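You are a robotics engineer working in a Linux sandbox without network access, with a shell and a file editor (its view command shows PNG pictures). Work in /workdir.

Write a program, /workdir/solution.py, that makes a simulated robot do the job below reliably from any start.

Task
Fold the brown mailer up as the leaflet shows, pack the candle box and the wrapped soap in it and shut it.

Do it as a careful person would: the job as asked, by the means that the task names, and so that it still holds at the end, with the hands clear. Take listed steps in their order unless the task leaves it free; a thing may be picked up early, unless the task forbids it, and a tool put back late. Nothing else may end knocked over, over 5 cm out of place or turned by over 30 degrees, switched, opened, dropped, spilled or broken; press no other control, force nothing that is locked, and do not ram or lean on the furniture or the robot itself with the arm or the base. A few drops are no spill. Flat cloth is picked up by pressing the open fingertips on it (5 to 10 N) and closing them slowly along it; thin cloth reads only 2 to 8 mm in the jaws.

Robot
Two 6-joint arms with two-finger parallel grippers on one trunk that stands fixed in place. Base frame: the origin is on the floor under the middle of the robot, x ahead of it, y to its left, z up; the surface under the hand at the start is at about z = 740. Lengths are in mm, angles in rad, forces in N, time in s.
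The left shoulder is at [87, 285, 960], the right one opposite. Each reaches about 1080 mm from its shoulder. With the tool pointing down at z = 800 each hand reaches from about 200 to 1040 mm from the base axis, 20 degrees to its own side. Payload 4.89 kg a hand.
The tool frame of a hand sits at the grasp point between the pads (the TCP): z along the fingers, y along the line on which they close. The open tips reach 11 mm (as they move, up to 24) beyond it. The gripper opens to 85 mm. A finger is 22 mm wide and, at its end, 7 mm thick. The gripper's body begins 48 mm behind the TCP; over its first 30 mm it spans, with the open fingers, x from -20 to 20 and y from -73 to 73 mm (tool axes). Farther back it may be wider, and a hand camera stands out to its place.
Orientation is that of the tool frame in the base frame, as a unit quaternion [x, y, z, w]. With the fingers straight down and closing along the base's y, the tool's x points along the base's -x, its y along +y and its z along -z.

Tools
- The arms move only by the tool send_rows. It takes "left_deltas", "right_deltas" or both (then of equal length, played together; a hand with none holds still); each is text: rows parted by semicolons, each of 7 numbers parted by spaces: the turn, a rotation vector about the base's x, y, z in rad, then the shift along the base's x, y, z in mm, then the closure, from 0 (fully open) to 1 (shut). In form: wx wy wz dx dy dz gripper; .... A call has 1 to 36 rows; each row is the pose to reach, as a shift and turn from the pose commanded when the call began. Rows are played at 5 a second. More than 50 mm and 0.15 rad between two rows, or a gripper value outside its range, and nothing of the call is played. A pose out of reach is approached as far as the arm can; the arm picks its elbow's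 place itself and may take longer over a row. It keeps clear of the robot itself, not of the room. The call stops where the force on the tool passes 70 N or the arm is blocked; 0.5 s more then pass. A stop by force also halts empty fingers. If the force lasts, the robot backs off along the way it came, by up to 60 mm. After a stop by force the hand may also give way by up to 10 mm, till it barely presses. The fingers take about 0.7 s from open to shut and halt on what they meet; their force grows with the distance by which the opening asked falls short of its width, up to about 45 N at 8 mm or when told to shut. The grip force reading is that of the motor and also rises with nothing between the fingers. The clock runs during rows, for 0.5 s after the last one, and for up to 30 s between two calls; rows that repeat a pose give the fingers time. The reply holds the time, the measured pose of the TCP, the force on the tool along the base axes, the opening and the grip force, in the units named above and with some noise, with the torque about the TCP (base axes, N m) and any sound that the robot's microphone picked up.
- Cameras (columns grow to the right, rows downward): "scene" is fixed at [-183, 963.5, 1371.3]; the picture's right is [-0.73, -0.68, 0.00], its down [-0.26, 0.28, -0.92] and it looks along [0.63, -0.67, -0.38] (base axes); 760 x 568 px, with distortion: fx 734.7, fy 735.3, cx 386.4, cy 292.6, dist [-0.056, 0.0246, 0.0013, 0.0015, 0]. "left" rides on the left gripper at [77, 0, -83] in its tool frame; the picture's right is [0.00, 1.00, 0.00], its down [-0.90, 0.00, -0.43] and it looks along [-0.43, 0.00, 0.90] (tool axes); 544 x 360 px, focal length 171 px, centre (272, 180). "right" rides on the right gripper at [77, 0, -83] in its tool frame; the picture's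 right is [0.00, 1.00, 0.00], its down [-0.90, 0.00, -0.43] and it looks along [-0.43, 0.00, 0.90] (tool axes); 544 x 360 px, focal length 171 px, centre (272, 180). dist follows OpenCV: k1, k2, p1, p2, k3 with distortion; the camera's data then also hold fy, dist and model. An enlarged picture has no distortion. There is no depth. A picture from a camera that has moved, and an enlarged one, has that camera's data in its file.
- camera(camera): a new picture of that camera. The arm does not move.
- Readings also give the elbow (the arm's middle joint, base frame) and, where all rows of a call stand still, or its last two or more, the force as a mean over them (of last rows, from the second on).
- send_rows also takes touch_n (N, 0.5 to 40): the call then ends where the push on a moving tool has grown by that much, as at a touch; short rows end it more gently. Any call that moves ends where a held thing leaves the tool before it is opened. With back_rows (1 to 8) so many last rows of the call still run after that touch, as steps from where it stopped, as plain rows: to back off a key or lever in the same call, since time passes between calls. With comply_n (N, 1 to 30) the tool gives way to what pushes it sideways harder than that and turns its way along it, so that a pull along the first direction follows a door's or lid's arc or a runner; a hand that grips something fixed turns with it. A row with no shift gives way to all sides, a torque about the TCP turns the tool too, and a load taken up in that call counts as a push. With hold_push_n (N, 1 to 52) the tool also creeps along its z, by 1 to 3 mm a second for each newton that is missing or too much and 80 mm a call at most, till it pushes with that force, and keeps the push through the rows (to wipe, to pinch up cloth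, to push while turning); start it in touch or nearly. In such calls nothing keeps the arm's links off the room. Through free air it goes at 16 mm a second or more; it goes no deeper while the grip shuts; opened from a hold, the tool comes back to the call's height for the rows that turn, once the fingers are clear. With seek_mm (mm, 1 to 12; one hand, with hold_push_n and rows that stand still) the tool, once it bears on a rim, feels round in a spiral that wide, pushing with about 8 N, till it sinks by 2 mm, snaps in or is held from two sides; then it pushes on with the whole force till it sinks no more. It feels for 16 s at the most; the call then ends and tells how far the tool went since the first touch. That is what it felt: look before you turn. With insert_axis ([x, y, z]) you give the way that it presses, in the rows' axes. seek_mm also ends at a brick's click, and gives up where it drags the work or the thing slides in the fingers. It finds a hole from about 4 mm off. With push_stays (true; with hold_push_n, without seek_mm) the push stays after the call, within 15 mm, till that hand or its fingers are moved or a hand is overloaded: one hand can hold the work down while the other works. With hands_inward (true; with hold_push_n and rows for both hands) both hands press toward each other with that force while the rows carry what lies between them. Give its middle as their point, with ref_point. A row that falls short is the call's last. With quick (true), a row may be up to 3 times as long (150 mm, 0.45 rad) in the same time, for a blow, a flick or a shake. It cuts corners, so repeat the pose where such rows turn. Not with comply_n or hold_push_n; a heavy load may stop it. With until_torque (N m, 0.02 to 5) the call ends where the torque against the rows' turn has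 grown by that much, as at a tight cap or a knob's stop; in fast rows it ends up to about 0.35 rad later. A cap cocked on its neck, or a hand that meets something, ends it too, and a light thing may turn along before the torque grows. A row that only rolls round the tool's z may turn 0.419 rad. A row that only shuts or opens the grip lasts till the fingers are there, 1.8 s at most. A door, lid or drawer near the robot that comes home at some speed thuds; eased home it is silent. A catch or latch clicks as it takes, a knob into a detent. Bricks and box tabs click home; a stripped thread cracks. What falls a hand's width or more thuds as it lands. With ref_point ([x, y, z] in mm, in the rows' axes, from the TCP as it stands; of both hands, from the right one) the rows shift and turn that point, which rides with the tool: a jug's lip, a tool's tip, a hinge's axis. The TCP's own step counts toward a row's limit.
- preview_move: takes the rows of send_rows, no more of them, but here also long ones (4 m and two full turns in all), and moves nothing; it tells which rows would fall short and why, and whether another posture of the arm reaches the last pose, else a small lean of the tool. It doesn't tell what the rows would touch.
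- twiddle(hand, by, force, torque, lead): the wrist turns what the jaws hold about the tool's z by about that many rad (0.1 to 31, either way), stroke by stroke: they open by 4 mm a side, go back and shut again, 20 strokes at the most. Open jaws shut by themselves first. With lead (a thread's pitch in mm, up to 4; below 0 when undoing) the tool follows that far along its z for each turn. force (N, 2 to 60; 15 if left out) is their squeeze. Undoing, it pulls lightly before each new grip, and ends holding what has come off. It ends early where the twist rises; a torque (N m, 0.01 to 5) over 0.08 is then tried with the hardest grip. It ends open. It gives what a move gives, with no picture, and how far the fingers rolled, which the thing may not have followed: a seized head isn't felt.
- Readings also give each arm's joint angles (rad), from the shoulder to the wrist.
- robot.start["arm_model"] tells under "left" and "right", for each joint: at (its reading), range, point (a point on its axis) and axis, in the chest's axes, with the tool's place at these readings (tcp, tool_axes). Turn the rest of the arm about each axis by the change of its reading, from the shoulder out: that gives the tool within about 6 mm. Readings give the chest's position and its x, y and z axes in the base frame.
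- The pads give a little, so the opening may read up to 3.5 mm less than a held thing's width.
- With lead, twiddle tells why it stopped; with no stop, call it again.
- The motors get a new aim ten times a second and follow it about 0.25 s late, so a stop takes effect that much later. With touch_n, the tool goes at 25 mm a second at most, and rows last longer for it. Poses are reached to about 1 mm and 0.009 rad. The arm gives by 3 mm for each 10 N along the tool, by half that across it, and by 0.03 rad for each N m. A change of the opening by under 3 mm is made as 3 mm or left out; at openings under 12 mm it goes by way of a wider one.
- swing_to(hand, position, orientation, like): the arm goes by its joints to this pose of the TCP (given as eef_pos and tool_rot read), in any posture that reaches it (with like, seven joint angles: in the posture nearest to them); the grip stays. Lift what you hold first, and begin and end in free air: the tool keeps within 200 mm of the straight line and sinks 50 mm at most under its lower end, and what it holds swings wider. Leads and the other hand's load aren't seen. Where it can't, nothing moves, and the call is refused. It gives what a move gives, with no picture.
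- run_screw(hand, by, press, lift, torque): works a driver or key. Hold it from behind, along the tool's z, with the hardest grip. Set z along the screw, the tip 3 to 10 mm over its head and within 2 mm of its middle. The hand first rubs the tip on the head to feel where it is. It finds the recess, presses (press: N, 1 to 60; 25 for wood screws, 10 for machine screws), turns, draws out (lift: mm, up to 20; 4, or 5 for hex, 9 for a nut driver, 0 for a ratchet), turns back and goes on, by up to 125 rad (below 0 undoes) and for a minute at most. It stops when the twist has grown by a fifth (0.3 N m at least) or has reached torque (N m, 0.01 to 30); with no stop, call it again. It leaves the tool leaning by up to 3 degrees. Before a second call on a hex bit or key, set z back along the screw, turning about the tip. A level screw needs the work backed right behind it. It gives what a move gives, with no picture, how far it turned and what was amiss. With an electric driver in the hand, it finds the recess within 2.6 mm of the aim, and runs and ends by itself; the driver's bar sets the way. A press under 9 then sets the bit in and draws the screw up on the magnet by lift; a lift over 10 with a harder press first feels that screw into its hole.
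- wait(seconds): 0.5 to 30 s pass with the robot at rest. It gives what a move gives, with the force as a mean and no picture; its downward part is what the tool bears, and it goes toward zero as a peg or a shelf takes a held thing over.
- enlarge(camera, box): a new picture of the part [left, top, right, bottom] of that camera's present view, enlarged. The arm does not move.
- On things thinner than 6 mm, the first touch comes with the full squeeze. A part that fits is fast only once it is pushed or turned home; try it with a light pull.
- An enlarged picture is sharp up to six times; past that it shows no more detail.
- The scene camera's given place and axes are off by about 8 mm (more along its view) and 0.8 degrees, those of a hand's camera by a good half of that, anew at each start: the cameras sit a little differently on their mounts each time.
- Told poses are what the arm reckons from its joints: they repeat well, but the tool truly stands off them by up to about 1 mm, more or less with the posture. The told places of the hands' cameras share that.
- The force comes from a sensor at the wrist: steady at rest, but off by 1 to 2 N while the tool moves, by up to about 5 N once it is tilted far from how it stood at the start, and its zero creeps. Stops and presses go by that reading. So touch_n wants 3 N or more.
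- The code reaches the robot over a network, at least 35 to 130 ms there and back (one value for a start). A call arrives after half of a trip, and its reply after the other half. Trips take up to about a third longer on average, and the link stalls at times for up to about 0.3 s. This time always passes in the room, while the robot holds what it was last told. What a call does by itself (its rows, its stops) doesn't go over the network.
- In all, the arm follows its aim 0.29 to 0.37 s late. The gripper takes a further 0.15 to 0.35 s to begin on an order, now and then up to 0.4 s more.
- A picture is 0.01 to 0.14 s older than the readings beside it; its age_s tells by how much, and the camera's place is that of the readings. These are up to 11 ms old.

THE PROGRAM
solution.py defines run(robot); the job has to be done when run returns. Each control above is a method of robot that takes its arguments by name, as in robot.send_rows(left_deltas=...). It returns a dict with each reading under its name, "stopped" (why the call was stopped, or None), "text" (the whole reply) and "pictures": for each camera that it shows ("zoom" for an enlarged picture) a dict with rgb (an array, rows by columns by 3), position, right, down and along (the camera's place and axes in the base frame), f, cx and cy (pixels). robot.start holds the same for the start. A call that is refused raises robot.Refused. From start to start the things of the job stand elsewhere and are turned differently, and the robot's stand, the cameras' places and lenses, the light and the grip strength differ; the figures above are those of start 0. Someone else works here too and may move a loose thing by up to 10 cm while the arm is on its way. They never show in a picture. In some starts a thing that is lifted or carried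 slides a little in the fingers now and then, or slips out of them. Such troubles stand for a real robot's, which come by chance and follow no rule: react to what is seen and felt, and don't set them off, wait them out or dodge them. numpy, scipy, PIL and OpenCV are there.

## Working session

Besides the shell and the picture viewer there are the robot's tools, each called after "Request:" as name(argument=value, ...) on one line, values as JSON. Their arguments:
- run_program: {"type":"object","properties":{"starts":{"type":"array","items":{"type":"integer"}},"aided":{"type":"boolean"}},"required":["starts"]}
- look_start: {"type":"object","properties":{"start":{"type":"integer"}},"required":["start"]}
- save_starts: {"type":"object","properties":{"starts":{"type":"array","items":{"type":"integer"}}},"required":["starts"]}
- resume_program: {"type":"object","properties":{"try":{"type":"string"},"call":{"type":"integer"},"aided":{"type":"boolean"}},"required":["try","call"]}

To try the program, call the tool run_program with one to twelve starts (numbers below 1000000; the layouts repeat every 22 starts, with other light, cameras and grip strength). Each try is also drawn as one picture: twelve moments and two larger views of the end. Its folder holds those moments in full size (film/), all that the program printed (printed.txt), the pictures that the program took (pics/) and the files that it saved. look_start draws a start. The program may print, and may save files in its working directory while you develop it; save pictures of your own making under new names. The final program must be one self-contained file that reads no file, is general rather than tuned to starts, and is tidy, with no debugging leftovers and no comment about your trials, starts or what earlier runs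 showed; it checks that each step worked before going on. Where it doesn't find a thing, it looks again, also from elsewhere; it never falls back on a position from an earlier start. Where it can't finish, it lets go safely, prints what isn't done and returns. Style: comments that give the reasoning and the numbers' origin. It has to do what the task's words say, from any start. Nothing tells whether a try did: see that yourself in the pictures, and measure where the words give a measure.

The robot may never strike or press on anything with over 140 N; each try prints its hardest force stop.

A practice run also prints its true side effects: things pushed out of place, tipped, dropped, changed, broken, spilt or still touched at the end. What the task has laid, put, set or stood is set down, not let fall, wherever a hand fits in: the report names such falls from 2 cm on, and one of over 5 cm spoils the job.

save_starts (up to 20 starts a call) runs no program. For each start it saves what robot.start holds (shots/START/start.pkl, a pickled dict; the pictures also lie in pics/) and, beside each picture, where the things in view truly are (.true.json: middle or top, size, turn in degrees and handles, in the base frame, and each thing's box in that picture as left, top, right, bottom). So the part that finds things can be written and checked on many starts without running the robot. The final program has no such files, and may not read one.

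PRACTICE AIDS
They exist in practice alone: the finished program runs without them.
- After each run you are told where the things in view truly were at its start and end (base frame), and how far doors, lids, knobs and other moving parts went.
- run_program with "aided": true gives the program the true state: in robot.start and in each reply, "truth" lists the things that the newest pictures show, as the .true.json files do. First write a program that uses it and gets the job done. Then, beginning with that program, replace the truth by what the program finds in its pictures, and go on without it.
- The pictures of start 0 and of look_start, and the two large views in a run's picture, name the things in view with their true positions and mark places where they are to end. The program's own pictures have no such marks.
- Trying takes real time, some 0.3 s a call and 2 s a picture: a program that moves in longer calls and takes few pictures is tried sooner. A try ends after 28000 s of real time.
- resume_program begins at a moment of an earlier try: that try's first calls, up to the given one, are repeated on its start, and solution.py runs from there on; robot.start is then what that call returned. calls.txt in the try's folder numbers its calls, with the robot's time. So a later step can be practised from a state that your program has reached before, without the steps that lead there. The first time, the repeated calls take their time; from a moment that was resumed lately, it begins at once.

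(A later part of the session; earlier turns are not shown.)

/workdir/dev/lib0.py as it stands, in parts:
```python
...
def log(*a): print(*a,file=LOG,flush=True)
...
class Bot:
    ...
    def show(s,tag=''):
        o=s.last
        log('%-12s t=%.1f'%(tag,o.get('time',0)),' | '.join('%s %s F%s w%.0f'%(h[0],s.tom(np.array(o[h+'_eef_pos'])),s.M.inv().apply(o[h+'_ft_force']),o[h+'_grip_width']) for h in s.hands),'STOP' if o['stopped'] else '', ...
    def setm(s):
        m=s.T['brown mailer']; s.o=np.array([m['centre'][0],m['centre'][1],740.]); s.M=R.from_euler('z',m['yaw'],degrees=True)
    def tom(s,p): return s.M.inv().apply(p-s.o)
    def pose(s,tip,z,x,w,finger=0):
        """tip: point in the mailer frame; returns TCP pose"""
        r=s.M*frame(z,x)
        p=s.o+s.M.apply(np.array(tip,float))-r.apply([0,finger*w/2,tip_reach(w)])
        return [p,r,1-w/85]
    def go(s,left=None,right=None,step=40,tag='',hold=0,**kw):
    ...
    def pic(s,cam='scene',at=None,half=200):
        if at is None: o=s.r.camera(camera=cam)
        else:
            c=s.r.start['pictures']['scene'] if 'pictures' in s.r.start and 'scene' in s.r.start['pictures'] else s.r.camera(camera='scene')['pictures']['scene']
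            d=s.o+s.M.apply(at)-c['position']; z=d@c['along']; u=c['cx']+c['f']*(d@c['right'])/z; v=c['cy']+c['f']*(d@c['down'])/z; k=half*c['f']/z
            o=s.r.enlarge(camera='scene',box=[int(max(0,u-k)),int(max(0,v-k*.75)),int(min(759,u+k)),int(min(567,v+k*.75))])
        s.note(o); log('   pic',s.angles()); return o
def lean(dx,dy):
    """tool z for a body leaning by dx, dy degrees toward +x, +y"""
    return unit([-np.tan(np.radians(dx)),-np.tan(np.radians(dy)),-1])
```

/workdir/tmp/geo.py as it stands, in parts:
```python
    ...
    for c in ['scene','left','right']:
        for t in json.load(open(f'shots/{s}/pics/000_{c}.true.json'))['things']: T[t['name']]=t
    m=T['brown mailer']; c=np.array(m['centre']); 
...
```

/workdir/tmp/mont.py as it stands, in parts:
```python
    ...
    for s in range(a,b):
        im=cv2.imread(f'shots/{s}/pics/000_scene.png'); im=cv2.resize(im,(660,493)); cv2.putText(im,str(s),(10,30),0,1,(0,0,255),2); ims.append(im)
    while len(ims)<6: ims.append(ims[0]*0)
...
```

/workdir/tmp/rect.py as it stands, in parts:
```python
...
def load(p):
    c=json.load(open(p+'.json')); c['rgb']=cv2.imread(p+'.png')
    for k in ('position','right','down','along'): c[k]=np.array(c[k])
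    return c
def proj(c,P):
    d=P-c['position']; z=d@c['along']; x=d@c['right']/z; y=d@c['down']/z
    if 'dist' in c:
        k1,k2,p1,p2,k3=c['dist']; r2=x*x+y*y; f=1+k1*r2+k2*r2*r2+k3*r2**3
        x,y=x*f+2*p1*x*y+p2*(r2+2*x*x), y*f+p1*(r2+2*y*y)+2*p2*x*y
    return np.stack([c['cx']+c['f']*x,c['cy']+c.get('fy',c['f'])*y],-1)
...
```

View /workdir/tmp/a.png

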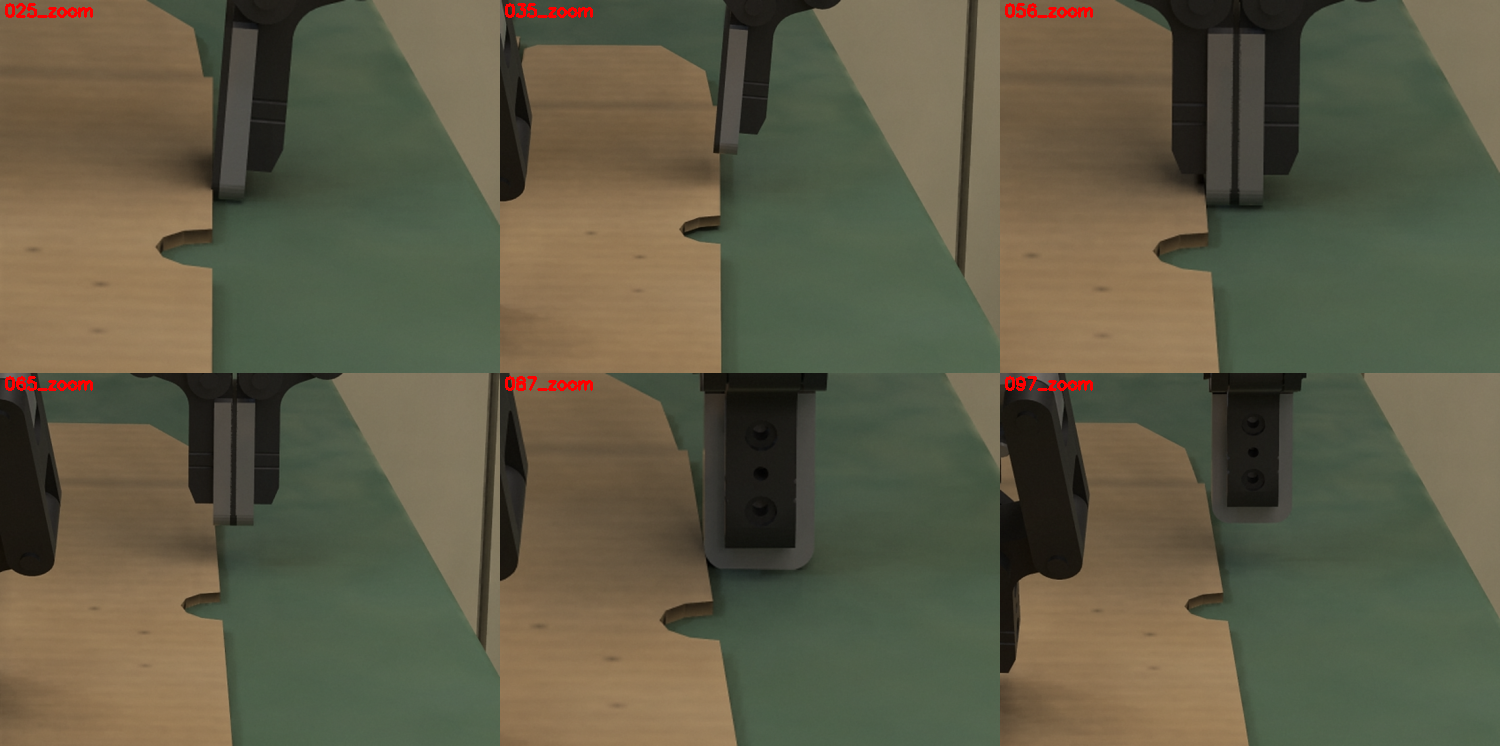

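```bash
cd /workdir; cat > dev/e4.py <<'E'
def run(robot):
    b=Bot(robot); b.setm(); b.show('start')
    zl=lean(-25,0)
    H=lambda z: b.pose([-60,0,z],zl,[-1,0,0],85)
    P=lambda y,z: b.pose([45,y,z],lean(0,-3),[1,0,0],85,1)
    b.go(left=[H(100)],right=[P(-130,100)],tag='over')
    b.go(left=[H(14)],right=[P(-130,8)],tag='low')
    b.go(right=[P(-130,-5)],step=1.5,touch_n=4,tag='touch R')
    z0=b.tom(b.cmd['right'][0])[2]-b.tom(P(-130,0)[0])[2]; log('z0',z0)
    b.go(left=[H(-5)],step=2,touch_n=4,tag='touch L')
    c=b.cmd['left']; b.go(left=[[c[0]+[0,0,-12],c[1],c[2]]],hold=2,tag='press')
    for y in (-127,-124,-122,-120,-118):
        o=b.go(right=[P(y,z0)],hold=2,tag='in %.0f'%y)
    b.go(right=[P(-130,z0+1)],hold=2,tag='out')
    b.go(left=[[c[0],c[1],c[2]]],hold=2,tag='unpress')
    b.go(left=[b.cmd['left']],hold=8,hold_push_n=20,push_stays=True,tag='push stays')
    b.setm()
    for y in (-127,-124,-123,-122,-121,-120,-119,-118,-117):
        o=b.go(right=[P(y,z0)],hold=2,tag='in %.0f'%y)
        if b.M.inv().apply(o['right_ft_force'])[1]<-6: break
    r=-y-61.5
    for a in (2,4,6,10,15):
        t=np.radians(a); b.go(right=[P(-61.5-r*np.cos(t),z0+r*np.sin(t))],step=2,hold=2,tag='arc %d'%a)
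    b.pic(at=[0,-60,10],half=130)
E
cat dev/lib0.py dev/e4.py > solution.py
```

```text
(no output)
```

Request:
run_program(starts=[2], aided=true)

```text
start 2: the program ran to its end; ended at 38 s after 26 calls; force stops 0; side effects: farm mailer is still touched; picture: runs/008_start2/film.png
truly, at the start (base frame, mm): brown mailer middle [634.0, -88.0, 741.0], turned -100.0 degrees; candle box middle [610.0, 306.0, 749.0], turned 125.0 degrees; brown mailer inside top [638.0, -89.0, 743.0], turned -100.0 degrees; wrapped soap middle [623.0, -494.0, 750.0], turned 11.0 degrees; brown mailer left front ear middle [567.0, 59.0, 741.0], turned to -0.0 degrees (shut 90.0, open 0.0); brown mailer right inner wall middle [597.0, -294.0, 741.0], turned to 0.0 degrees (shut 90.0, open 0.0); brown mailer right wall top middle [603.0, -260.0, 741.0], turned to 0.0 degrees (shut 90.0, open 0.0); brown mailer right front ear middle [520.0, -202.0, 741.0], turned to -0.0 degrees (shut 90.0, open 0.0); brown mailer right outer wall middle [609.0, -226.0, 741.0], turned to 0.0 degrees (shut 90.0, open 0.0); brown mailer left wall top middle [665.0, 84.0, 741.0], turned to 0.0 degrees (shut 90.0, open 0.0); brown mailer left outer wall middle [658.0, 50.0, 741.0], turned to 0.0 degrees (shut 90.0, open 0.0); brown mailer left inner wall middle [671.0, 118.0, 741.0], turned to 0.0 degrees (shut 90.0, open 0.0); brown mailer front wall middle [542.0, -72.0, 741.0], turned to 0.0 degrees (shut 90.0, open 0.0); brown mailer right back ear middle [701.0, -234.0, 741.0], turned to 0.0 degrees (shut 90.0, open 0.0); brown mailer left back ear middle [747.0, 26.0, 741.0], turned to 0.0 degrees (shut 90.0, open 0.0); brown mailer back wall middle [726.0, -104.0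, 741.0], turned to -0.0 degrees (shut 90.0, open 0.0)
truly, at the end (base frame, mm): brown mailer middle [638.0, -90.0, 741.0], turned -99.0 degrees; candle box middle [610.0, 306.0, 749.0], turned 125.0 degrees; brown mailer inside top [642.0, -91.0, 743.0], turned -99.0 degrees; wrapped soap middle [623.0, -494.0, 750.0], turned 11.0 degrees; brown mailer front wall middle [546.0, -76.0, 742.0], turned to 0.8 degrees (shut 90.0, open 0.0); brown mailer left outer wall middle [660.0, 48.0, 742.0], turned to 0.0 degrees (shut 90.0, open 0.0); brown mailer right front ear middle [527.0, -207.0, 742.0], turned to 0.0 degrees (shut 90.0, open 0.0); brown mailer left wall top middle [665.0, 82.0, 742.0], turned to -0.0 degrees (shut 90.0, open 0.0); brown mailer left front ear middle [568.0, 55.0, 742.0], turned to 0.0 degrees (shut 90.0, open 0.0); brown mailer back wall middle [730.0, -105.0, 742.0], turned to 0.0 degrees (shut 90.0, open 0.0); brown mailer left back ear middle [749.0, 26.0, 742.0], turned to 0.0 degrees (shut 90.0, open 0.0); brown mailer right outer wall middle [616.0, -229.0, 742.0], turned to 0.0 degrees (shut 90.0, open 0.0); brown mailer left inner wall middle [671.0, 116.0, 742.0], turned to -0.0 degrees (shut 90.0, open 0.0); brown mailer right wall top middle [611.0, -263.0, 742.0], turned to 0.0 degrees (shut 90.0, open 0.0); brown mailer right inner wall middle [605.0, -297.0, 742.0], turned to 0.0 degrees (shut 90.0, open 0.0); brown mailer right back ear middle [708.0, -235.0, 742.0], turned to 0.0 degrees (shut 90.0, open 0.0)
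truly, parts that move: brown mailer left front ear turns from 90 (shut) to 0 (open) degrees: -0 at the start, -0 to -0 on the way, 0 at the end; brown mailer right inner wall turns from 90 (shut) to 0 (open) degrees: 0 at the start, 0 to 0 on the way, 0 at the end; brown mailer right wall top turns from 90 (shut) to 0 (open) degrees: 0 at the start, 0 to 0 on the way, 0 at the end; brown mailer right front ear turns from 90 (shut) to 0 (open) degrees: -0 at the start, -0 to -0 on the way, 0 at the end; brown mailer right outer wall turns from 90 (shut) to 0 (open) degrees: 0 at the start, 0 to 0 on the way, 0 at the end; brown mailer left wall top turns from 90 (shut) to 0 (open) degrees: 0 at the start, 0 to 0 on the way, -0 at the end; brown mailer left outer wall turns from 90 (shut) to 0 (open) degrees: 0 at the start, 0 to 0 on the way, 0 at the end; brown mailer left inner wall turns from 90 (shut) to 0 (open) degrees: 0 at the start, 0 to 0 on the way, -0 at the end
```

```bash
cd /workdir; d=$(ls -d runs/* | tail -1); cat $d/log.txt
```

```text
start        t=0.0 l [-168.5 -113.4  279.1] F[0. 0. 0.] w85 | r [222.1 -73.8 281.1] F[0. 0. 0.] w85  M[634 -88 741] -100 t0 
over         t=3.3 l [-64.8   0.1 109.8] F[-1.7 -0.4 -1.3] w85 | r [ 45.1 -88.  112.8] F[0.6 0.1 0.4] w85  M[634 -88 741] -100 t0 
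low          t=4.6 l [-64.7   0.5  24.3] F[-1.8 -0.5 -0.7] w85 | r [ 44.7 -88.   20.9] F[0.1 0.3 0.5] w85  M[634 -88 741] -100 t0 
touch R      t=6.6 l [-64.7   0.3  24.3] F[-2.1 -0.2 -0.9] w85 | r [ 45.1 -88.2  13.2] F[0.1 0.6 1.1] w85 STOP M[634 -88 741] -100 t0 
z0 -0.023385812294350217
touch L      t=8.5 l [-64.5   0.1  17.2] F[-2.1 -0.1 -0.3] w85 | r [ 45.1 -88.2  13.3] F[0.1 0.1 0.9] w85 STOP M[634 -88 741] -100 t0 
press        t=9.8 l [-64.8   0.5  16.3] F[-2.1 -7.3 24.3] w86 | r [ 45.1 -88.7  13.5] F[0.1 0.5 0.7] w85  M[634 -88 741] -100 t0 
in -127      t=11.1 l [-64.8   0.5  16.3] F[-2.1 -7.1 24.6] w86 | r [ 44.6 -85.8  13.6] F[ 0.3 -0.   0. ] w85  M[634 -88 741] -100 t0 
in -124      t=12.3 l [-64.8   0.6  16.3] F[-2.1 -7.2 24.4] w86 | r [ 45.3 -82.7  13.9] F[ 0.5 -0.2  0.1] w85  M[634 -88 741] -100 t0 
in -122      t=13.6 l [-64.8   0.8  16.3] F[-2.  -6.4 24.1] w86 | r [ 45.2 -81.7  14. ] F[ 1.3 -3.5 -0.4] w85  M[634 -88 741] -100 t0 
in -120      t=14.9 l [-64.5   1.4  16.4] F[-2.6 -3.7 23.9] w86 | r [ 45.5 -80.2  13.6] F[ 2.2 -6.1  0.5] w85  M[635 -88 741] -100 t0 
in -118      t=16.2 l [-64.7   1.8  16.4] F[-2.4 -2.  23.3] w86 | r [ 45.7 -79.1  13.6] F[ 2.1 -7.1  0.9] w85  M[636 -88 741] -100 t0 
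out          t=17.5 l [-64.7   1.9  16.4] F[-2.5 -2.1 23.6] w86 | r [ 44.8 -88.4  14.8] F[0.5 0.5 0.1] w85  M[636 -88 741] -100 t0 
unpress      t=18.8 l [-65.    0.1  17.2] F[-1.4  0.2 -0.5] w85 | r [ 44.8 -88.   14.5] F[0.5 0.3 0. ] w85  M[635 -88 742] -100 t0 
push stays   t=21.2 l [-63.    1.7  16.5] F[-8.6 -4.7 18.7] w86 | r [ 44.7 -88.3  14.8] F[ 0.5  0.3 -0.1] w85  M[636 -90 741] -100 t0 
in -127      t=22.5 l [-64.6  -0.6  16.5] F[-8.3 -4.9 18.6] w86 | r [ 44.5 -85.4  13.7] F[ 0.5  0.2 -0.4] w85  M[636 -90 741] -100 t0 
in -124      t=23.8 l [-64.6  -0.6  16.5] F[-8.3 -4.6 18.6] w86 | r [ 44.9 -82.1  13.9] F[-0.1  0.2 -0.1] w85  M[636 -90 741] -100 t0 
in -123      t=25.1 l [-64.6  -0.5  16.5] F[-8.2 -4.6 18.4] w86 | r [ 44.8 -81.7  14.1] F[ 0.  -0.6 -0.4] w85  M[636 -90 741] -100 t0 
in -122      t=26.4 l [-64.4  -0.5  16.5] F[-6.3 -2.3 17.9] w86 | r [ 44.7 -81.   13.7] F[ 0.7 -2.5 -0.5] w85  M[636 -90 741] -99 t0 
in -121      t=27.6 l [-64.3  -0.5  16.5] F[-6.4 -2.1 17.9] w86 | r [ 44.8 -80.6  13.7] F[ 1.3 -4.2 -0.2] w85  M[637 -90 741] -99 t0 
in -120      t=28.9 l [-64.2  -0.4  16.5] F[-5.7 -1.7 17.9] w86 | r [ 45.2 -80.1  13.8] F[ 2.1 -5.4  0.4] w85  M[637 -90 741] -99 t0 
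in -119      t=30.2 l [-64.   -0.5  16.3] F[-6.1 -2.  20.1] w86 | r [ 45.4 -79.5  13.8] F[ 2.  -6.   0.7] w85  M[637 -90 741] -99 t0 
arc 2        t=31.7 l [-63.9  -0.4  16.3] F[-5.7 -1.9 19.9] w86 | r [ 45.7 -79.   15. ] F[ 1.4 -5.4 -1. ] w85  M[638 -90 741] -99 t0 FW=1
arc 4        t=33.2 l [-63.9  -0.4  16.3] F[-5.8 -1.5 19.5] w86 | r [ 45.4 -78.9  16.6] F[ 0.8 -3.5 -1.3] w85  M[638 -90 741] -99 t0 FW=2
arc 6        t=34.7 l [-63.8  -0.3  16.3] F[-5.5 -1.4 19.7] w86 | r [ 45.4 -78.3  18. ] F[ 0.9 -4.8 -1.7] w85  M[638 -90 741] -99 t0 FW=4
arc 10       t=36.4 l [-63.7  -0.3  16.3] F[-5.5 -1.8 19.9] w86 | r [ 44.4 -76.3  23.8] F[ 0.  -0.2 -0.5] w85  M[638 -90 741] -99 t0 FW=1
arc 15       t=38.0 l [-63.7  -0.3  16.3] F[-5.3 -1.7 19.9] w86 | r [ 45.  -75.2  28.8] F[-0.1  0.6 -0.5] w85  M[638 -90 741] -99 t0 FW=1
   pic M[638 -90 741] -99 t0 FW=1
```

```bash
cd /workdir; cat > dev/e5.py <<'E'
def run(robot):
    b=Bot(robot); b.setm(); b.show('start')
    zl=lean(0,25)
    H=lambda z: b.pose([25,48,z],zl,[0,-1,0],85)
    P=lambda y,z,a=3: b.pose([25,y,z],lean(0,-a),[1,0,0],85,1)
    b.go(left=[H(100)],right=[P(-130,100)],tag='over')
    b.go(left=[H(14)],right=[P(-130,8)],tag='low')
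    b.go(right=[P(-130,-5)],step=1.5,touch_n=4,tag='touch R')
    z0=b.tom(b.cmd['right'][0])[2]-b.tom(P(-130,0)[0])[2]; log('z0',z0)
    b.go(left=[H(-5)],step=2,touch_n=4,tag='touch L')
    c=b.cmd['left']; b.go(left=[[c[0]+[0,0,-13],c[1],c[2]]],hold=2,tag='press')
    for y in (-124,-121,-119,-117,-115):
        o=b.go(right=[P(y,z0-1)],hold=2,tag='in %.0f'%y)
        if b.M.inv().apply(o['right_ft_force'])[1]<-11: break
    b.hands=('right',)
    r=-y-61.5
    A=lambda a: P(-61.5-r*np.cos(np.radians(a)),z0+r*np.sin(np.radians(a)))
    for a in ((3,6),(9,12),(16,20),(25,30)):
        b.go(right=[A(x) for x in a],step=5,hold=2,tag='arc %d'%a[-1])
    b.pic(at=[25,-100,20],half=70)
    b.go(right=[P(-135,30)],hold=2,tag='off')
    b.go(right=[P(-135,2,10)],hold=2,tag='down')
    b.pic(at=[25,-100,20],half=70)
E
cat dev/lib0.py dev/e5.py > solution.py
```

```text
(no output)
```

Request:
run_program(starts=[2], aided=true)

```text
start 2: the program ran to its end; ended at 25 s after 18 calls; force stops 0; side effects: farm mailer is still touched; picture: runs/009_start2/film.png
truly, at the start (base frame, mm): brown mailer middle [634.0, -88.0, 741.0], turned -100.0 degrees; candle box middle [610.0, 306.0, 749.0], turned 125.0 degrees; brown mailer inside top [638.0, -89.0, 743.0], turned -100.0 degrees; wrapped soap middle [623.0, -494.0, 750.0], turned 11.0 degrees; brown mailer left front ear middle [567.0, 59.0, 741.0], turned to -0.0 degrees (shut 90.0, open 0.0); brown mailer right inner wall middle [597.0, -294.0, 741.0], turned to 0.0 degrees (shut 90.0, open 0.0); brown mailer right wall top middle [603.0, -260.0, 741.0], turned to 0.0 degrees (shut 90.0, open 0.0); brown mailer right front ear middle [520.0, -202.0, 741.0], turned to -0.0 degrees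 (shut 90.0, open 0.0); brown mailer right outer wall middle [609.0, -226.0, 741.0], turned to 0.0 degrees (shut 90.0, open 0.0); brown mailer left wall top middle [665.0, 84.0, 741.0], turned to 0.0 degrees (shut 90.0, open 0.0); brown mailer left outer wall middle [658.0, 50.0, 741.0], turned to 0.0 degrees (shut 90.0, open 0.0); brown mailer left inner wall middle [671.0, 118.0, 741.0], turned to 0.0 degrees (shut 90.0, open 0.0); brown mailer front wall middle [542.0, -72.0, 741.0], turned to 0.0 degrees (shut 90.0, open 0.0); brown mailer right back ear middle [701.0, -234.0, 741.0], turned to 0.0 degrees (shut 90.0, open 0.0); brown mailer left back ear middle [747.0, 26.0, 741.0], turned to 0.0 degrees (shut 90.0, open 0.0); brown mailer back wall middle [726.0, -104.0, 741.0], turned to -0.0 degrees (shut 90.0, open 0.0)
truly, at the end (base frame, mm): brown mailer middle [639.0, -89.0, 741.0], turned -100.0 degrees; candle box middle [610.0, 306.0, 749.0], turned 125.0 degrees; brown mailer inside top [643.0, -90.0, 743.0], turned -100.0 degrees; wrapped soap middle [623.0, -494.0, 750.0], turned 11.0 degrees; brown mailer front wall middle [548.0, -73.0, 742.0], turned to 0.0 degrees (shut 90.0, open 0.0); brown mailer back wall middle [731.0, -105.0, 741.0], turned to 0.0 degrees (shut 90.0, open 0.0); brown mailer right front ear middle [526.0, -203.0, 742.0], turned to 0.9 degrees (shut 90.0, open 0.0); brown mailer right back ear middle [706.0, -235.0, 742.0], turned to 0.0 degrees (shut 90.0, open 0.0); brown mailer right outer wall middle [615.0, -227.0, 742.0], turned to 0.1 degrees (shut 90.0, open 0.0); brown mailer lid middle [821.0, -121.0, 742.0], turned to 0.0 degrees (shut 90.0, open 0.0); brown mailer left front ear middle [572.0, 57.0, 742.0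], turned to 0.9 degrees (shut 90.0, open 0.0); brown mailer left back ear middle [753.0, 25.0, 742.0], turned to 0.0 degrees (shut 90.0, open 0.0); brown mailer right wall top middle [608.0, -261.0, 742.0], turned to -0.0 degrees (shut 90.0, open 0.0); brown mailer left outer wall middle [664.0, 49.0, 742.0], turned to 0.1 degrees (shut 90.0, open 0.0); brown mailer right lid wing middle [801.0, -240.0, 742.0], turned to 0.0 degrees (shut 90.0, open 0.0); brown mailer right inner wall middle [602.0, -295.0, 742.0], turned to -0.0 degrees (shut 90.0, open 0.0)
truly, parts that move: brown mailer left front ear turns from 90 (shut) to 0 (open) degrees: -0 at the start, -0 to 0.9 on the way, 0.9 at the end; brown mailer right inner wall turns from 90 (shut) to 0 (open) degrees: 0 at the start, 0 to 0 on the way, -0 at the end; brown mailer right wall top turns from 90 (shut) to 0 (open) degrees: 0 at the start, 0 to 0 on the way, -0 at the end; brown mailer right front ear turns from 90 (shut) to 0 (open) degrees: -0 at the start, -0 to 0.9 on the way, 0.9 at the end; brown mailer right outer wall turns from 90 (shut) to 0 (open) degrees: 0 at the start, 0 to 0.7 on the way, 0.1 at the end; brown mailer left wall top turns from 90 (shut) to 0 (open) degrees: 0 at the start, 0 to 0 on the way, 0 at the end; brown mailer left outer wall turns from 90 (shut) to 0 (open) degrees: 0 at the start, 0 to 0.7 on the way, 0.1 at the end; brown mailer left inner wall turns from 90 (shut) to 0 (open) degrees: 0 at the start, 0 to 0 on the way, 0 at the end
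```

```bash
cd /workdir; d=$(ls -d runs/* | tail -1); cat $d/log.txt
```

```text
start        t=0.0 l [-168.5 -113.4  279.1] F[0. 0. 0.] w85 | r [222.1 -73.8 281.1] F[0. 0. 0.] w85  M[634 -88 741] -100 t0 
   >> ['left hand out of reach, approached as far as the arm can: row 10 (row 10: joint 3 at its end (1 is at the shoulder); short by 8.0 mm and 0.017 rad)']
over         t=2.9 l [ 19.7  47.6 113.8] F[-1.7  1.2  2. ] w85 | r [ 25.1 -88.2 113.4] F[0.1 0.1 0.3] w85  M[634 -88 741] -100 t0 
low          t=4.1 l [19.3 47.8 28.5] F[-1.4  0.5  1.7] w85 | r [ 25.  -88.   21.4] F[0.  0.5 0.7] w85  M[634 -88 741] -100 t0 
touch R      t=6.2 l [19.3 47.8 28.5] F[-1.4  0.2  1.8] w85 | r [ 25.1 -88.1  13.4] F[0.1 0.5 1. ] w85 STOP M[634 -88 741] -100 t0 
z0 0.17661418770558157
touch L      t=8.4 l [19.3 47.5 17. ] F[-1.8  1.   2.3] w85 | r [ 25.  -88.1  13.4] F[-0.2  0.2  1.1] w85 STOP M[634 -88 741] -100 t0 
press        t=9.7 l [19.4 47.2 16.1] F[-5.5 -8.6 28.6] w86 | r [ 24.9 -88.8  14.1] F[0.1 0.3 0.4] w85  M[634 -88 742] -100 t0 
in -124      t=11.0 l [19.4 47.2 16.1] F[-5.4 -8.4 28.3] w86 | r [ 25.2 -82.9  13.7] F[ 0.6 -0.8  1.9] w85  M[634 -88 742] -100 t0 
in -121      t=12.2 l [20.1 48.  16.1] F[-3.1 -5.1 27.6] w86 | r [ 24.8 -81.   13.1] F[ 1.2 -5.4  2.4] w85  M[635 -88 742] -100 t0 
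in -119      t=13.5 l [20.1 48.5 16. ] F[-2.4 -3.  27. ] w86 | r [ 24.8 -80.4  13.1] F[ 1.6 -8.6  3.2] w86  M[635 -88 742] -100 t0 
in -117      t=14.8 l [19.7 49.6 16. ] F[-1.8 -0.1 26.1] w86 | r [ 24.9 -79.2  12.9] F[  0.1 -10.4   3.9] w86  M[636 -89 742] -100 t0 
in -115      t=16.1 l [19.9 50.3 15.7] F[-2.3  2.3 25. ] w86 | r [ 24.4 -77.7  12.9] F[  1.9 -12.3   2.5] w86  M[638 -89 741] -100 t0 
arc 6        t=17.6 r [ 25.  -76.8  17.7] F[  0.2 -12.   -1. ] w86  M[638 -89 742] -100 t0 FW=4
arc 12       t=19.1 r [ 24.8 -76.1  24. ] F[  1.9 -11.7  -1.2] w86  M[639 -89 742] -100 t1 BW=1 FW=7
arc 20       t=20.6 r [ 24.9 -74.7  30.8] F[  0.4 -13.7  -0.8] w86  M[639 -89 744] -100 t2 BW=2 FW=10
arc 30       t=22.0 r [ 25.  -72.6  39.6] F[  0.5 -16.5   0.2] w86  M[639 -89 745] -100 t4 BW=4 FW=14 LOW=1 ROW=1
   pic M[639 -89 745] -100 t4 BW=4 FW=14 LOW=1 ROW=1
off          t=23.4 r [ 24.5 -93.2  43.5] F[ 0.4  0.7 -0.1] w85  M[639 -89 741] -100 t0 LFE=1 RFE=1
down         t=24.7 r [ 25.  -95.2  20.6] F[-0.5  0.5  0. ] w85  M[639 -89 741] -100 t0 LFE=1 RFE=1
   pic M[639 -89 741] -100 t0 LFE=1 RFE=1
```

```bash
cd /workdir; cat > tmp/top.py <<'E'
import sys; sys.path.insert(0,'tmp')
from rect import *
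ims=[]
for s in range(22):
    X,Y=np.meshgrid(np.arange(1350,330,-4.),np.arange(750,-750,-4.),indexing='ij'); P=np.stack([X,Y,0*X+740],-1)
    c=load(f'shots/{s}/pics/000_scene'); q=proj(c,P).astype(np.float32)-.5
    im=cv2.remap(c['rgb'],q[...,0],q[...,1],cv2.INTER_LINEAR)
    for x in range(400,1300,200): cv2.line(im,(0,(1350-x)//4),(8,(1350-x)//4),(255,255,255)); cv2.putText(im,str(x),(8,(1350-x)//4+4),0,.35,(255,255,255))
    cv2.putText(im,str(s),(340,250),0,.6,(0,0,255),2); ims.append(im)
while len(ims)%5: ims.append(ims[0]*0)
cv2.imwrite('tmp/a.png',np.vstack([np.hstack(ims[k:k+5]) for k in range(0,len(ims),5)]))
import pickle
for s in range(22):
    d=pickle.load(open(f'shots/{s}/start.pkl','rb')); T={}
    for c in ['scene','left','right']:
        for t in json.load(open(f'shots/{s}/pics/000_{c}.true.json'))['things']: T[t['name']]=t
    print(s,d['left_eef_pos'],d['right_eef_pos'],d['chest position'],[(n,t['centre'],t['size'],t['yaw']) for n,t in T.items() if 'size' in t and n not in('brown mailer','candle box','wrapped soap','brown mailer inside')])
E
python3 tmp/top.py
```

```text
0 [686.4, 409.6, 1062.1] [690.8, -186.3, 979.4] [0.1, 0.0, 959.8] []
1 [505.4, 242.6, 1048.1] [521.1, -206.3, 1040.7] [0.1, -0.0, 960.1] []
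2 [551.6, 97.6, 1019.1] [522.8, -293.9, 1021.1] [-0.0, 0.0, 960.1] []
3 [579.9, 162.6, 1027.6] [635.4, -363.1, 1048.1] [0.1, 0.1, 959.8] []
4 [401.6, 606.0, 1043.3] [620.6, -292.2, 1003.1] [-0.0, 0.1, 959.7] []
5 [505.4, 242.4, 1048.6] [618.8, -219.6, 1045.5] [0.1, 0.1, 960.0] []
6 [683.9, 427.2, 1040.8] [538.7, -154.6, 1003.0] [0.1, 0.1, 959.9] []
7 [532.0, 177.8, 1024.8] [616.7, -316.8, 1052.3] [-0.1, 0.1, 960.0] []
8 [545.4, 242.5, 1032.4] [701.4, -274.5, 978.9] [-0.0, 0.1, 960.2] []
9 [583.7, 197.0, 1035.3] [599.8, -279.1, 1016.7] [0.1, -0.0, 960.0] []
10 [593.9, 262.7, 1042.0] [667.8, -239.1, 977.1] [0.0, 0.1, 960.0] []
11 [545.1, 131.4, 975.0] [611.7, -320.2, 1005.4] [0.0, 0.0, 960.1] []
12 [589.5, 195.9, 1070.9] [569.2, -285.1, 998.4] [-0.1, -0.1, 960.1] []
13 [552.9, 92.3, 999.8] [560.3, -425.5, 1073.1] [-0.2, -0.0, 959.9] []
14 [395.2, 601.1, 973.9] [667.0, -316.5, 1055.8] [-0.0, 0.0, 960.1] []
15 [655.5, 70.1, 1011.1] [539.8, -407.3, 975.7] [0.1, 0.2, 960.1] []
16 [399.3, 644.0, 993.4] [615.0, -144.4, 1020.2] [-0.2, -0.1, 959.9] []
17 [402.0, 595.3, 996.8] [515.9, -306.7, 1071.0] [-0.1, 0.0, 960.0] []
18 [641.7, 255.6, 1002.5] [631.3, -272.9, 1008.4] [-0.0, 0.2, 960.0] []
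19 [536.2, 164.3, 1030.0] [612.1, -247.2, 1008.7] [-0.1, 0.1, 959.9] []
20 [514.9, 221.4, 1007.0] [548.5, -116.2, 1021.1] [0.1, 0.3, 960.1] []
21 [537.1, 161.3, 1018.4] [508.5, -236.7, 1062.6] [-0.1, 0.1, 959.9] []
```

View /workdir/tmp/a.png

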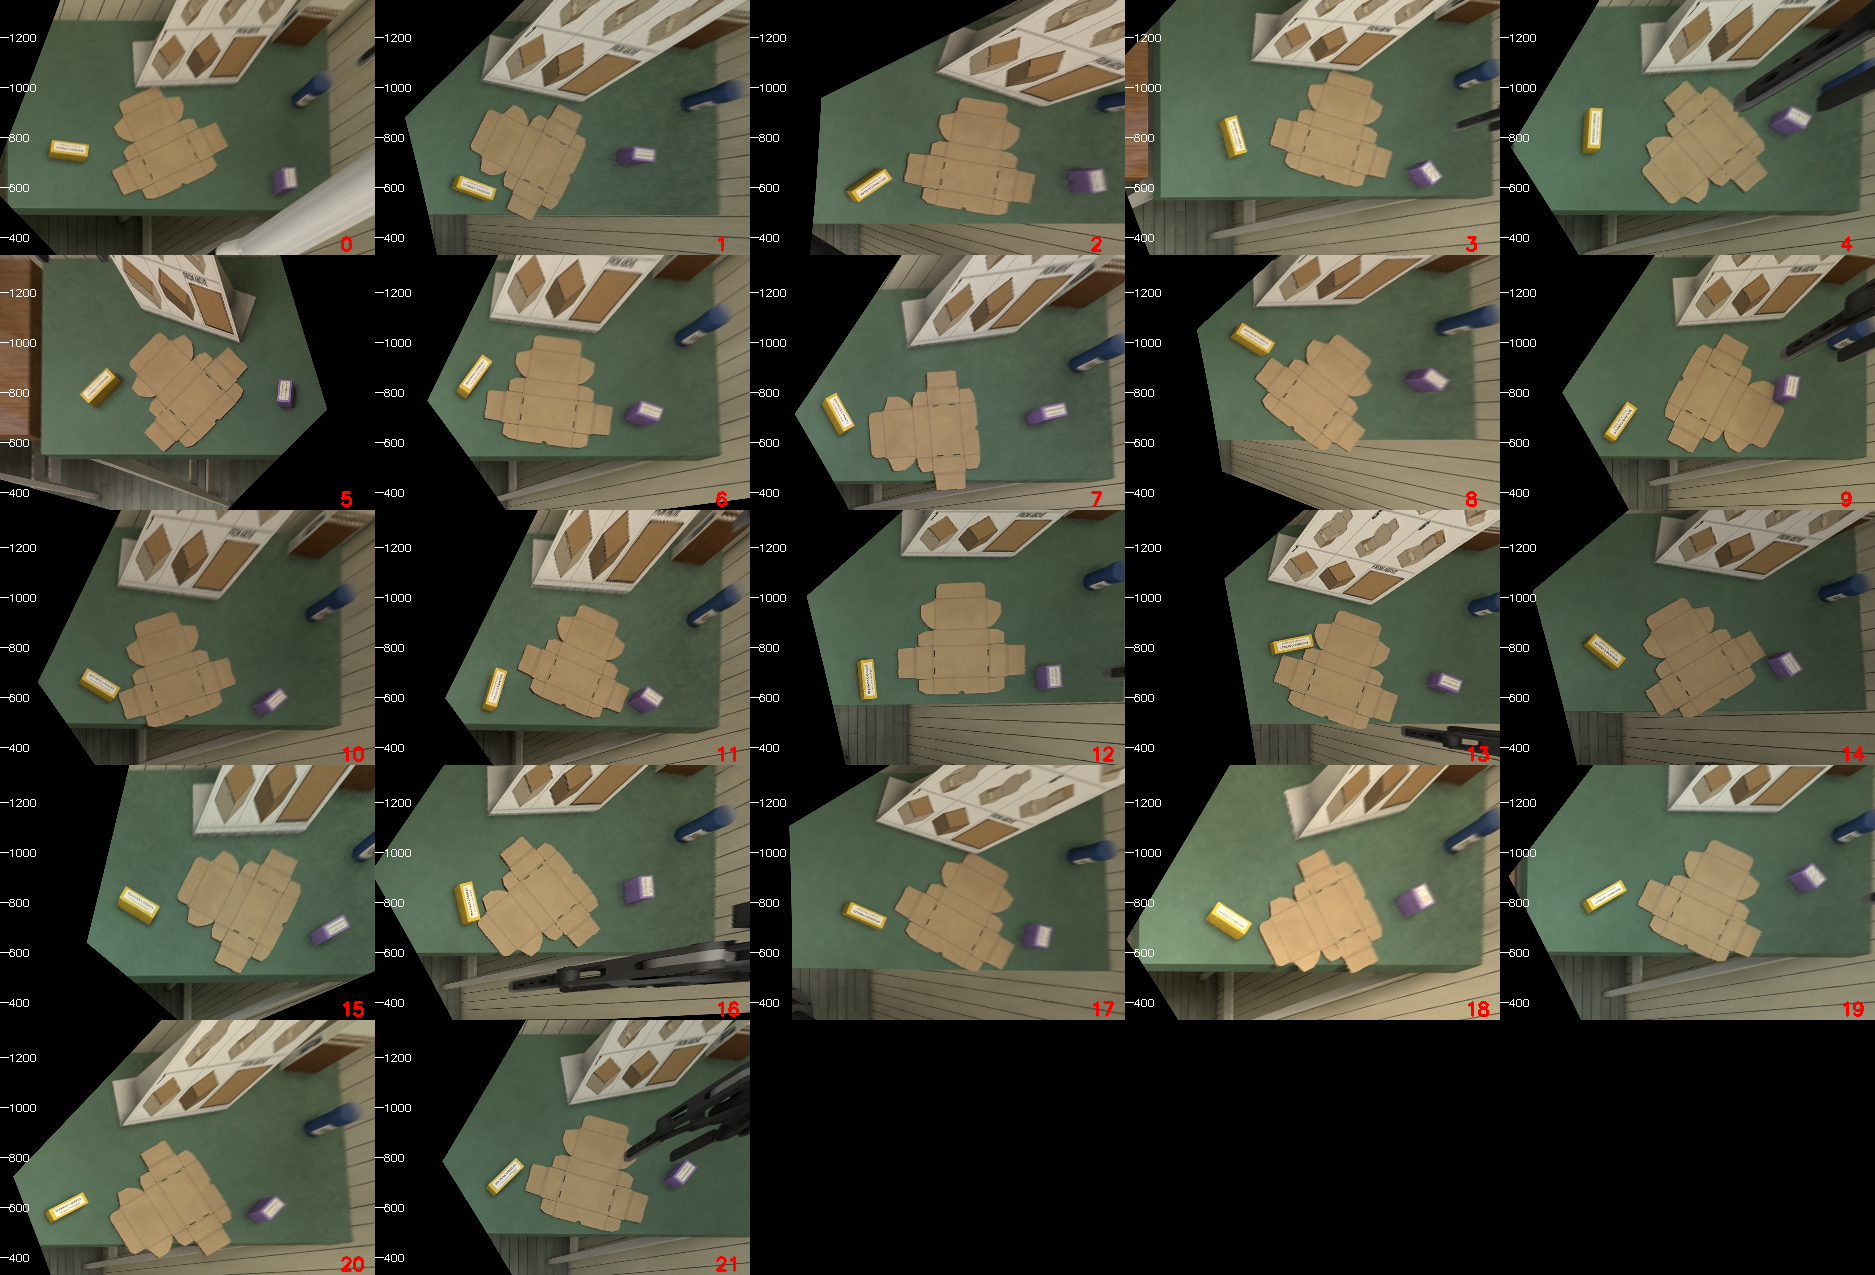

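```bash
cd /workdir; cat > dev/e6.py <<'E'
def run(robot):
    b=Bot(robot); b.setm(); b.show('start')
    H=lambda z: b.pose([-20,0,z],lean(0,0),[0,-1,0],85)
    b.go(left=[H(100)],right=[b.pose([250,-100,200],lean(0,0),[0,-1,0],0)],tag='over')
    b.go(left=[H(10)],tag='low')
    b.go(left=[H(-5)],step=2,touch_n=4,tag='touch L')
    z0=b.tom(b.cmd['left'][0])[2]-b.tom(H(0)[0])[2]
    b.go(left=[H(z0-1.5)],hold=2,tag='press')
    b.o=np.array([515,0,740.]); b.M=R.from_euler('z',-90,degrees=True)
    b.go(left=[H(z0-1.5)],step=15,hold=2,tag='drag')
    b.go(left=[H(30)],tag='up'); b.setm()
    H=lambda z: b.pose([-55,0,z],lean(-30,0),[-1,0,0],85)
    P=lambda y,z: b.pose([55,y,z],lean(0,-35),[1,0,0],0,0)
    b.go(left=[H(30)],right=[P(-200,150)]); b.go(left=[H(14)],right=[P(-170,-10)])
    b.go(left=[H(-5)],step=2,touch_n=4,tag='touch L')
    c=b.cmd['left']; b.go(left=[[c[0]+[0,0,-8],c[1],c[2]]],hold=2,tag='press')
    b.hands=('right',)
    def A(a,r=45,off=8):
        t=np.radians(a); return P(-61.5-r*np.cos(t)-off*np.sin(t),1.5+r*np.sin(t)-off*np.cos(t))
    b.go(right=[P(-130,-10)],hold=2,tag='under')
    prev=0
    for top in (10,30,60,90,110,130,150):
        for a in range(max(0,top-40),top+1,10):
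            b.go(right=[A(a)],step=8,hold=2,tag='arc %d'%a)
        for a in range(top-10,max(-1,top-61),-10):
            b.go(right=[A(a)],step=8,hold=2,tag=' back %d'%a)
        if top==10: b.go(right=[P(-130,-10)],hold=2,tag='under')
        if top in (60,130): b.pic(at=[0,-60,20],half=150)
    for k in range(3): b.go(right=[b.cmd['right']],hold=20,tag='wait')
E
cat dev/lib0.py dev/e6.py > solution.py
```

```text
(no output)
```

Request:
run_program(starts=[2], aided=true)

```text
start 2: the program ran to its end; ended at 123 s after 82 calls; force stops 0; side effects: farm mailer is still touched; picture: runs/010_start2/film.png
truly, at the start (base frame, mm): brown mailer middle [634.0, -88.0, 741.0], turned -100.0 degrees; candle box middle [610.0, 306.0, 749.0], turned 125.0 degrees; brown mailer inside top [638.0, -89.0, 743.0], turned -100.0 degrees; wrapped soap middle [623.0, -494.0, 750.0], turned 11.0 degrees; brown mailer left front ear middle [567.0, 59.0, 741.0], turned to -0.0 degrees (shut 90.0, open 0.0); brown mailer right inner wall middle [597.0, -294.0, 741.0], turned to 0.0 degrees (shut 90.0, open 0.0); brown mailer right wall top middle [603.0, -260.0, 741.0], turned to 0.0 degrees (shut 90.0, open 0.0); brown mailer right front ear middle [520.0, -202.0, 741.0], turned to -0.0 degrees (shut 90.0, open 0.0); brown mailer right outer wall middle [609.0, -226.0, 741.0], turned to 0.0 degrees (shut 90.0, open 0.0); brown mailer left wall top middle [665.0, 84.0, 741.0], turned to 0.0 degrees (shut 90.0, open 0.0); brown mailer left outer wall middle [658.0, 50.0, 741.0], turned to 0.0 degrees (shut 90.0, open 0.0); brown mailer left inner wall middle [671.0, 118.0, 741.0], turned to 0.0 degrees (shut 90.0, open 0.0); brown mailer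 front wall middle [542.0, -72.0, 741.0], turned to 0.0 degrees (shut 90.0, open 0.0); brown mailer right back ear middle [701.0, -234.0, 741.0], turned to 0.0 degrees (shut 90.0, open 0.0); brown mailer left back ear middle [747.0, 26.0, 741.0], turned to 0.0 degrees (shut 90.0, open 0.0); brown mailer back wall middle [726.0, -104.0, 741.0], turned to -0.0 degrees (shut 90.0, open 0.0)
truly, at the end (base frame, mm): brown mailer middle [593.0, -49.0, 741.0], turned -92.0 degrees; candle box middle [610.0, 306.0, 749.0], turned 125.0 degrees; brown mailer inside top [597.0, -50.0, 743.0], turned -92.0 degrees; wrapped soap middle [623.0, -494.0, 750.0], turned 11.0 degrees; brown mailer front wall middle [500.0, -46.0, 741.0], turned to 0.0 degrees (shut 90.0, open 0.0); brown mailer left outer wall middle [598.0, 90.0, 742.0], turned to 0.2 degrees (shut 90.0, open 0.0); brown mailer right front ear middle [496.0, -178.0, 742.0], turned to 0.0 degrees (shut 90.0, open 0.0); brown mailer left front ear middle [506.0, 86.0, 742.0], turned to 0.0 degrees (shut 90.0, open 0.0); brown mailer back wall middle [686.0, -53.0, 742.0], turned to 0.0 degrees (shut 90.0, open 0.0); brown mailer left wall top middle [599.0, 125.0, 742.0], turned to -0.0 degrees (shut 90.0, open 0.0); brown mailer left back ear middle [689.0, 79.0, 742.0], turned to 0.0 degrees (shut 90.0, open 0.0); brown mailer right outer wall middle [587.0, -189.0, 742.0], turned to 0.4 degrees (shut 90.0, open 0.0); brown mailer left inner wall middle [600.0, 160.0, 742.0], turned to 0.0 degrees (shut 90.0, open 0.0); brown mailer right wall top middle [586.0, -224.0, 742.0], turned to 0.0 degrees (shut 90.0, open 0.0); brown mailer right inner wall middle [585.0, -258.0, 742.0], turned to -0.0 degrees (shut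 90.0, open 0.0); brown mailer lid middle [777.0, -56.0, 742.0], turned to -0.0 degrees (shut 90.0, open 0.0)
truly, parts that move: brown mailer left front ear turns from 90 (shut) to 0 (open) degrees: -0 at the start, -0 to -0 on the way, 0 at the end; brown mailer right inner wall turns from 90 (shut) to 0 (open) degrees: 0 at the start, 0 to 0 on the way, -0 at the end; brown mailer right wall top turns from 90 (shut) to 0 (open) degrees: 0 at the start, 0 to 0 on the way, 0 at the end; brown mailer right front ear turns from 90 (shut) to 0 (open) degrees: -0 at the start, -0 to -0 on the way, 0 at the end; brown mailer right outer wall turns from 90 (shut) to 0 (open) degrees: 0 at the start, 0 to 0.5 on the way, 0.4 at the end; brown mailer left wall top turns from 90 (shut) to 0 (open) degrees: 0 at the start, 0 to 0 on the way, -0 at the end; brown mailer left outer wall turns from 90 (shut) to 0 (open) degrees: 0 at the start, 0 to 0.2 on the way, 0.2 at the end; brown mailer left inner wall turns from 90 (shut) to 0 (open) degrees: 0 at the start, 0 to 0 on the way, 0 at the end
```

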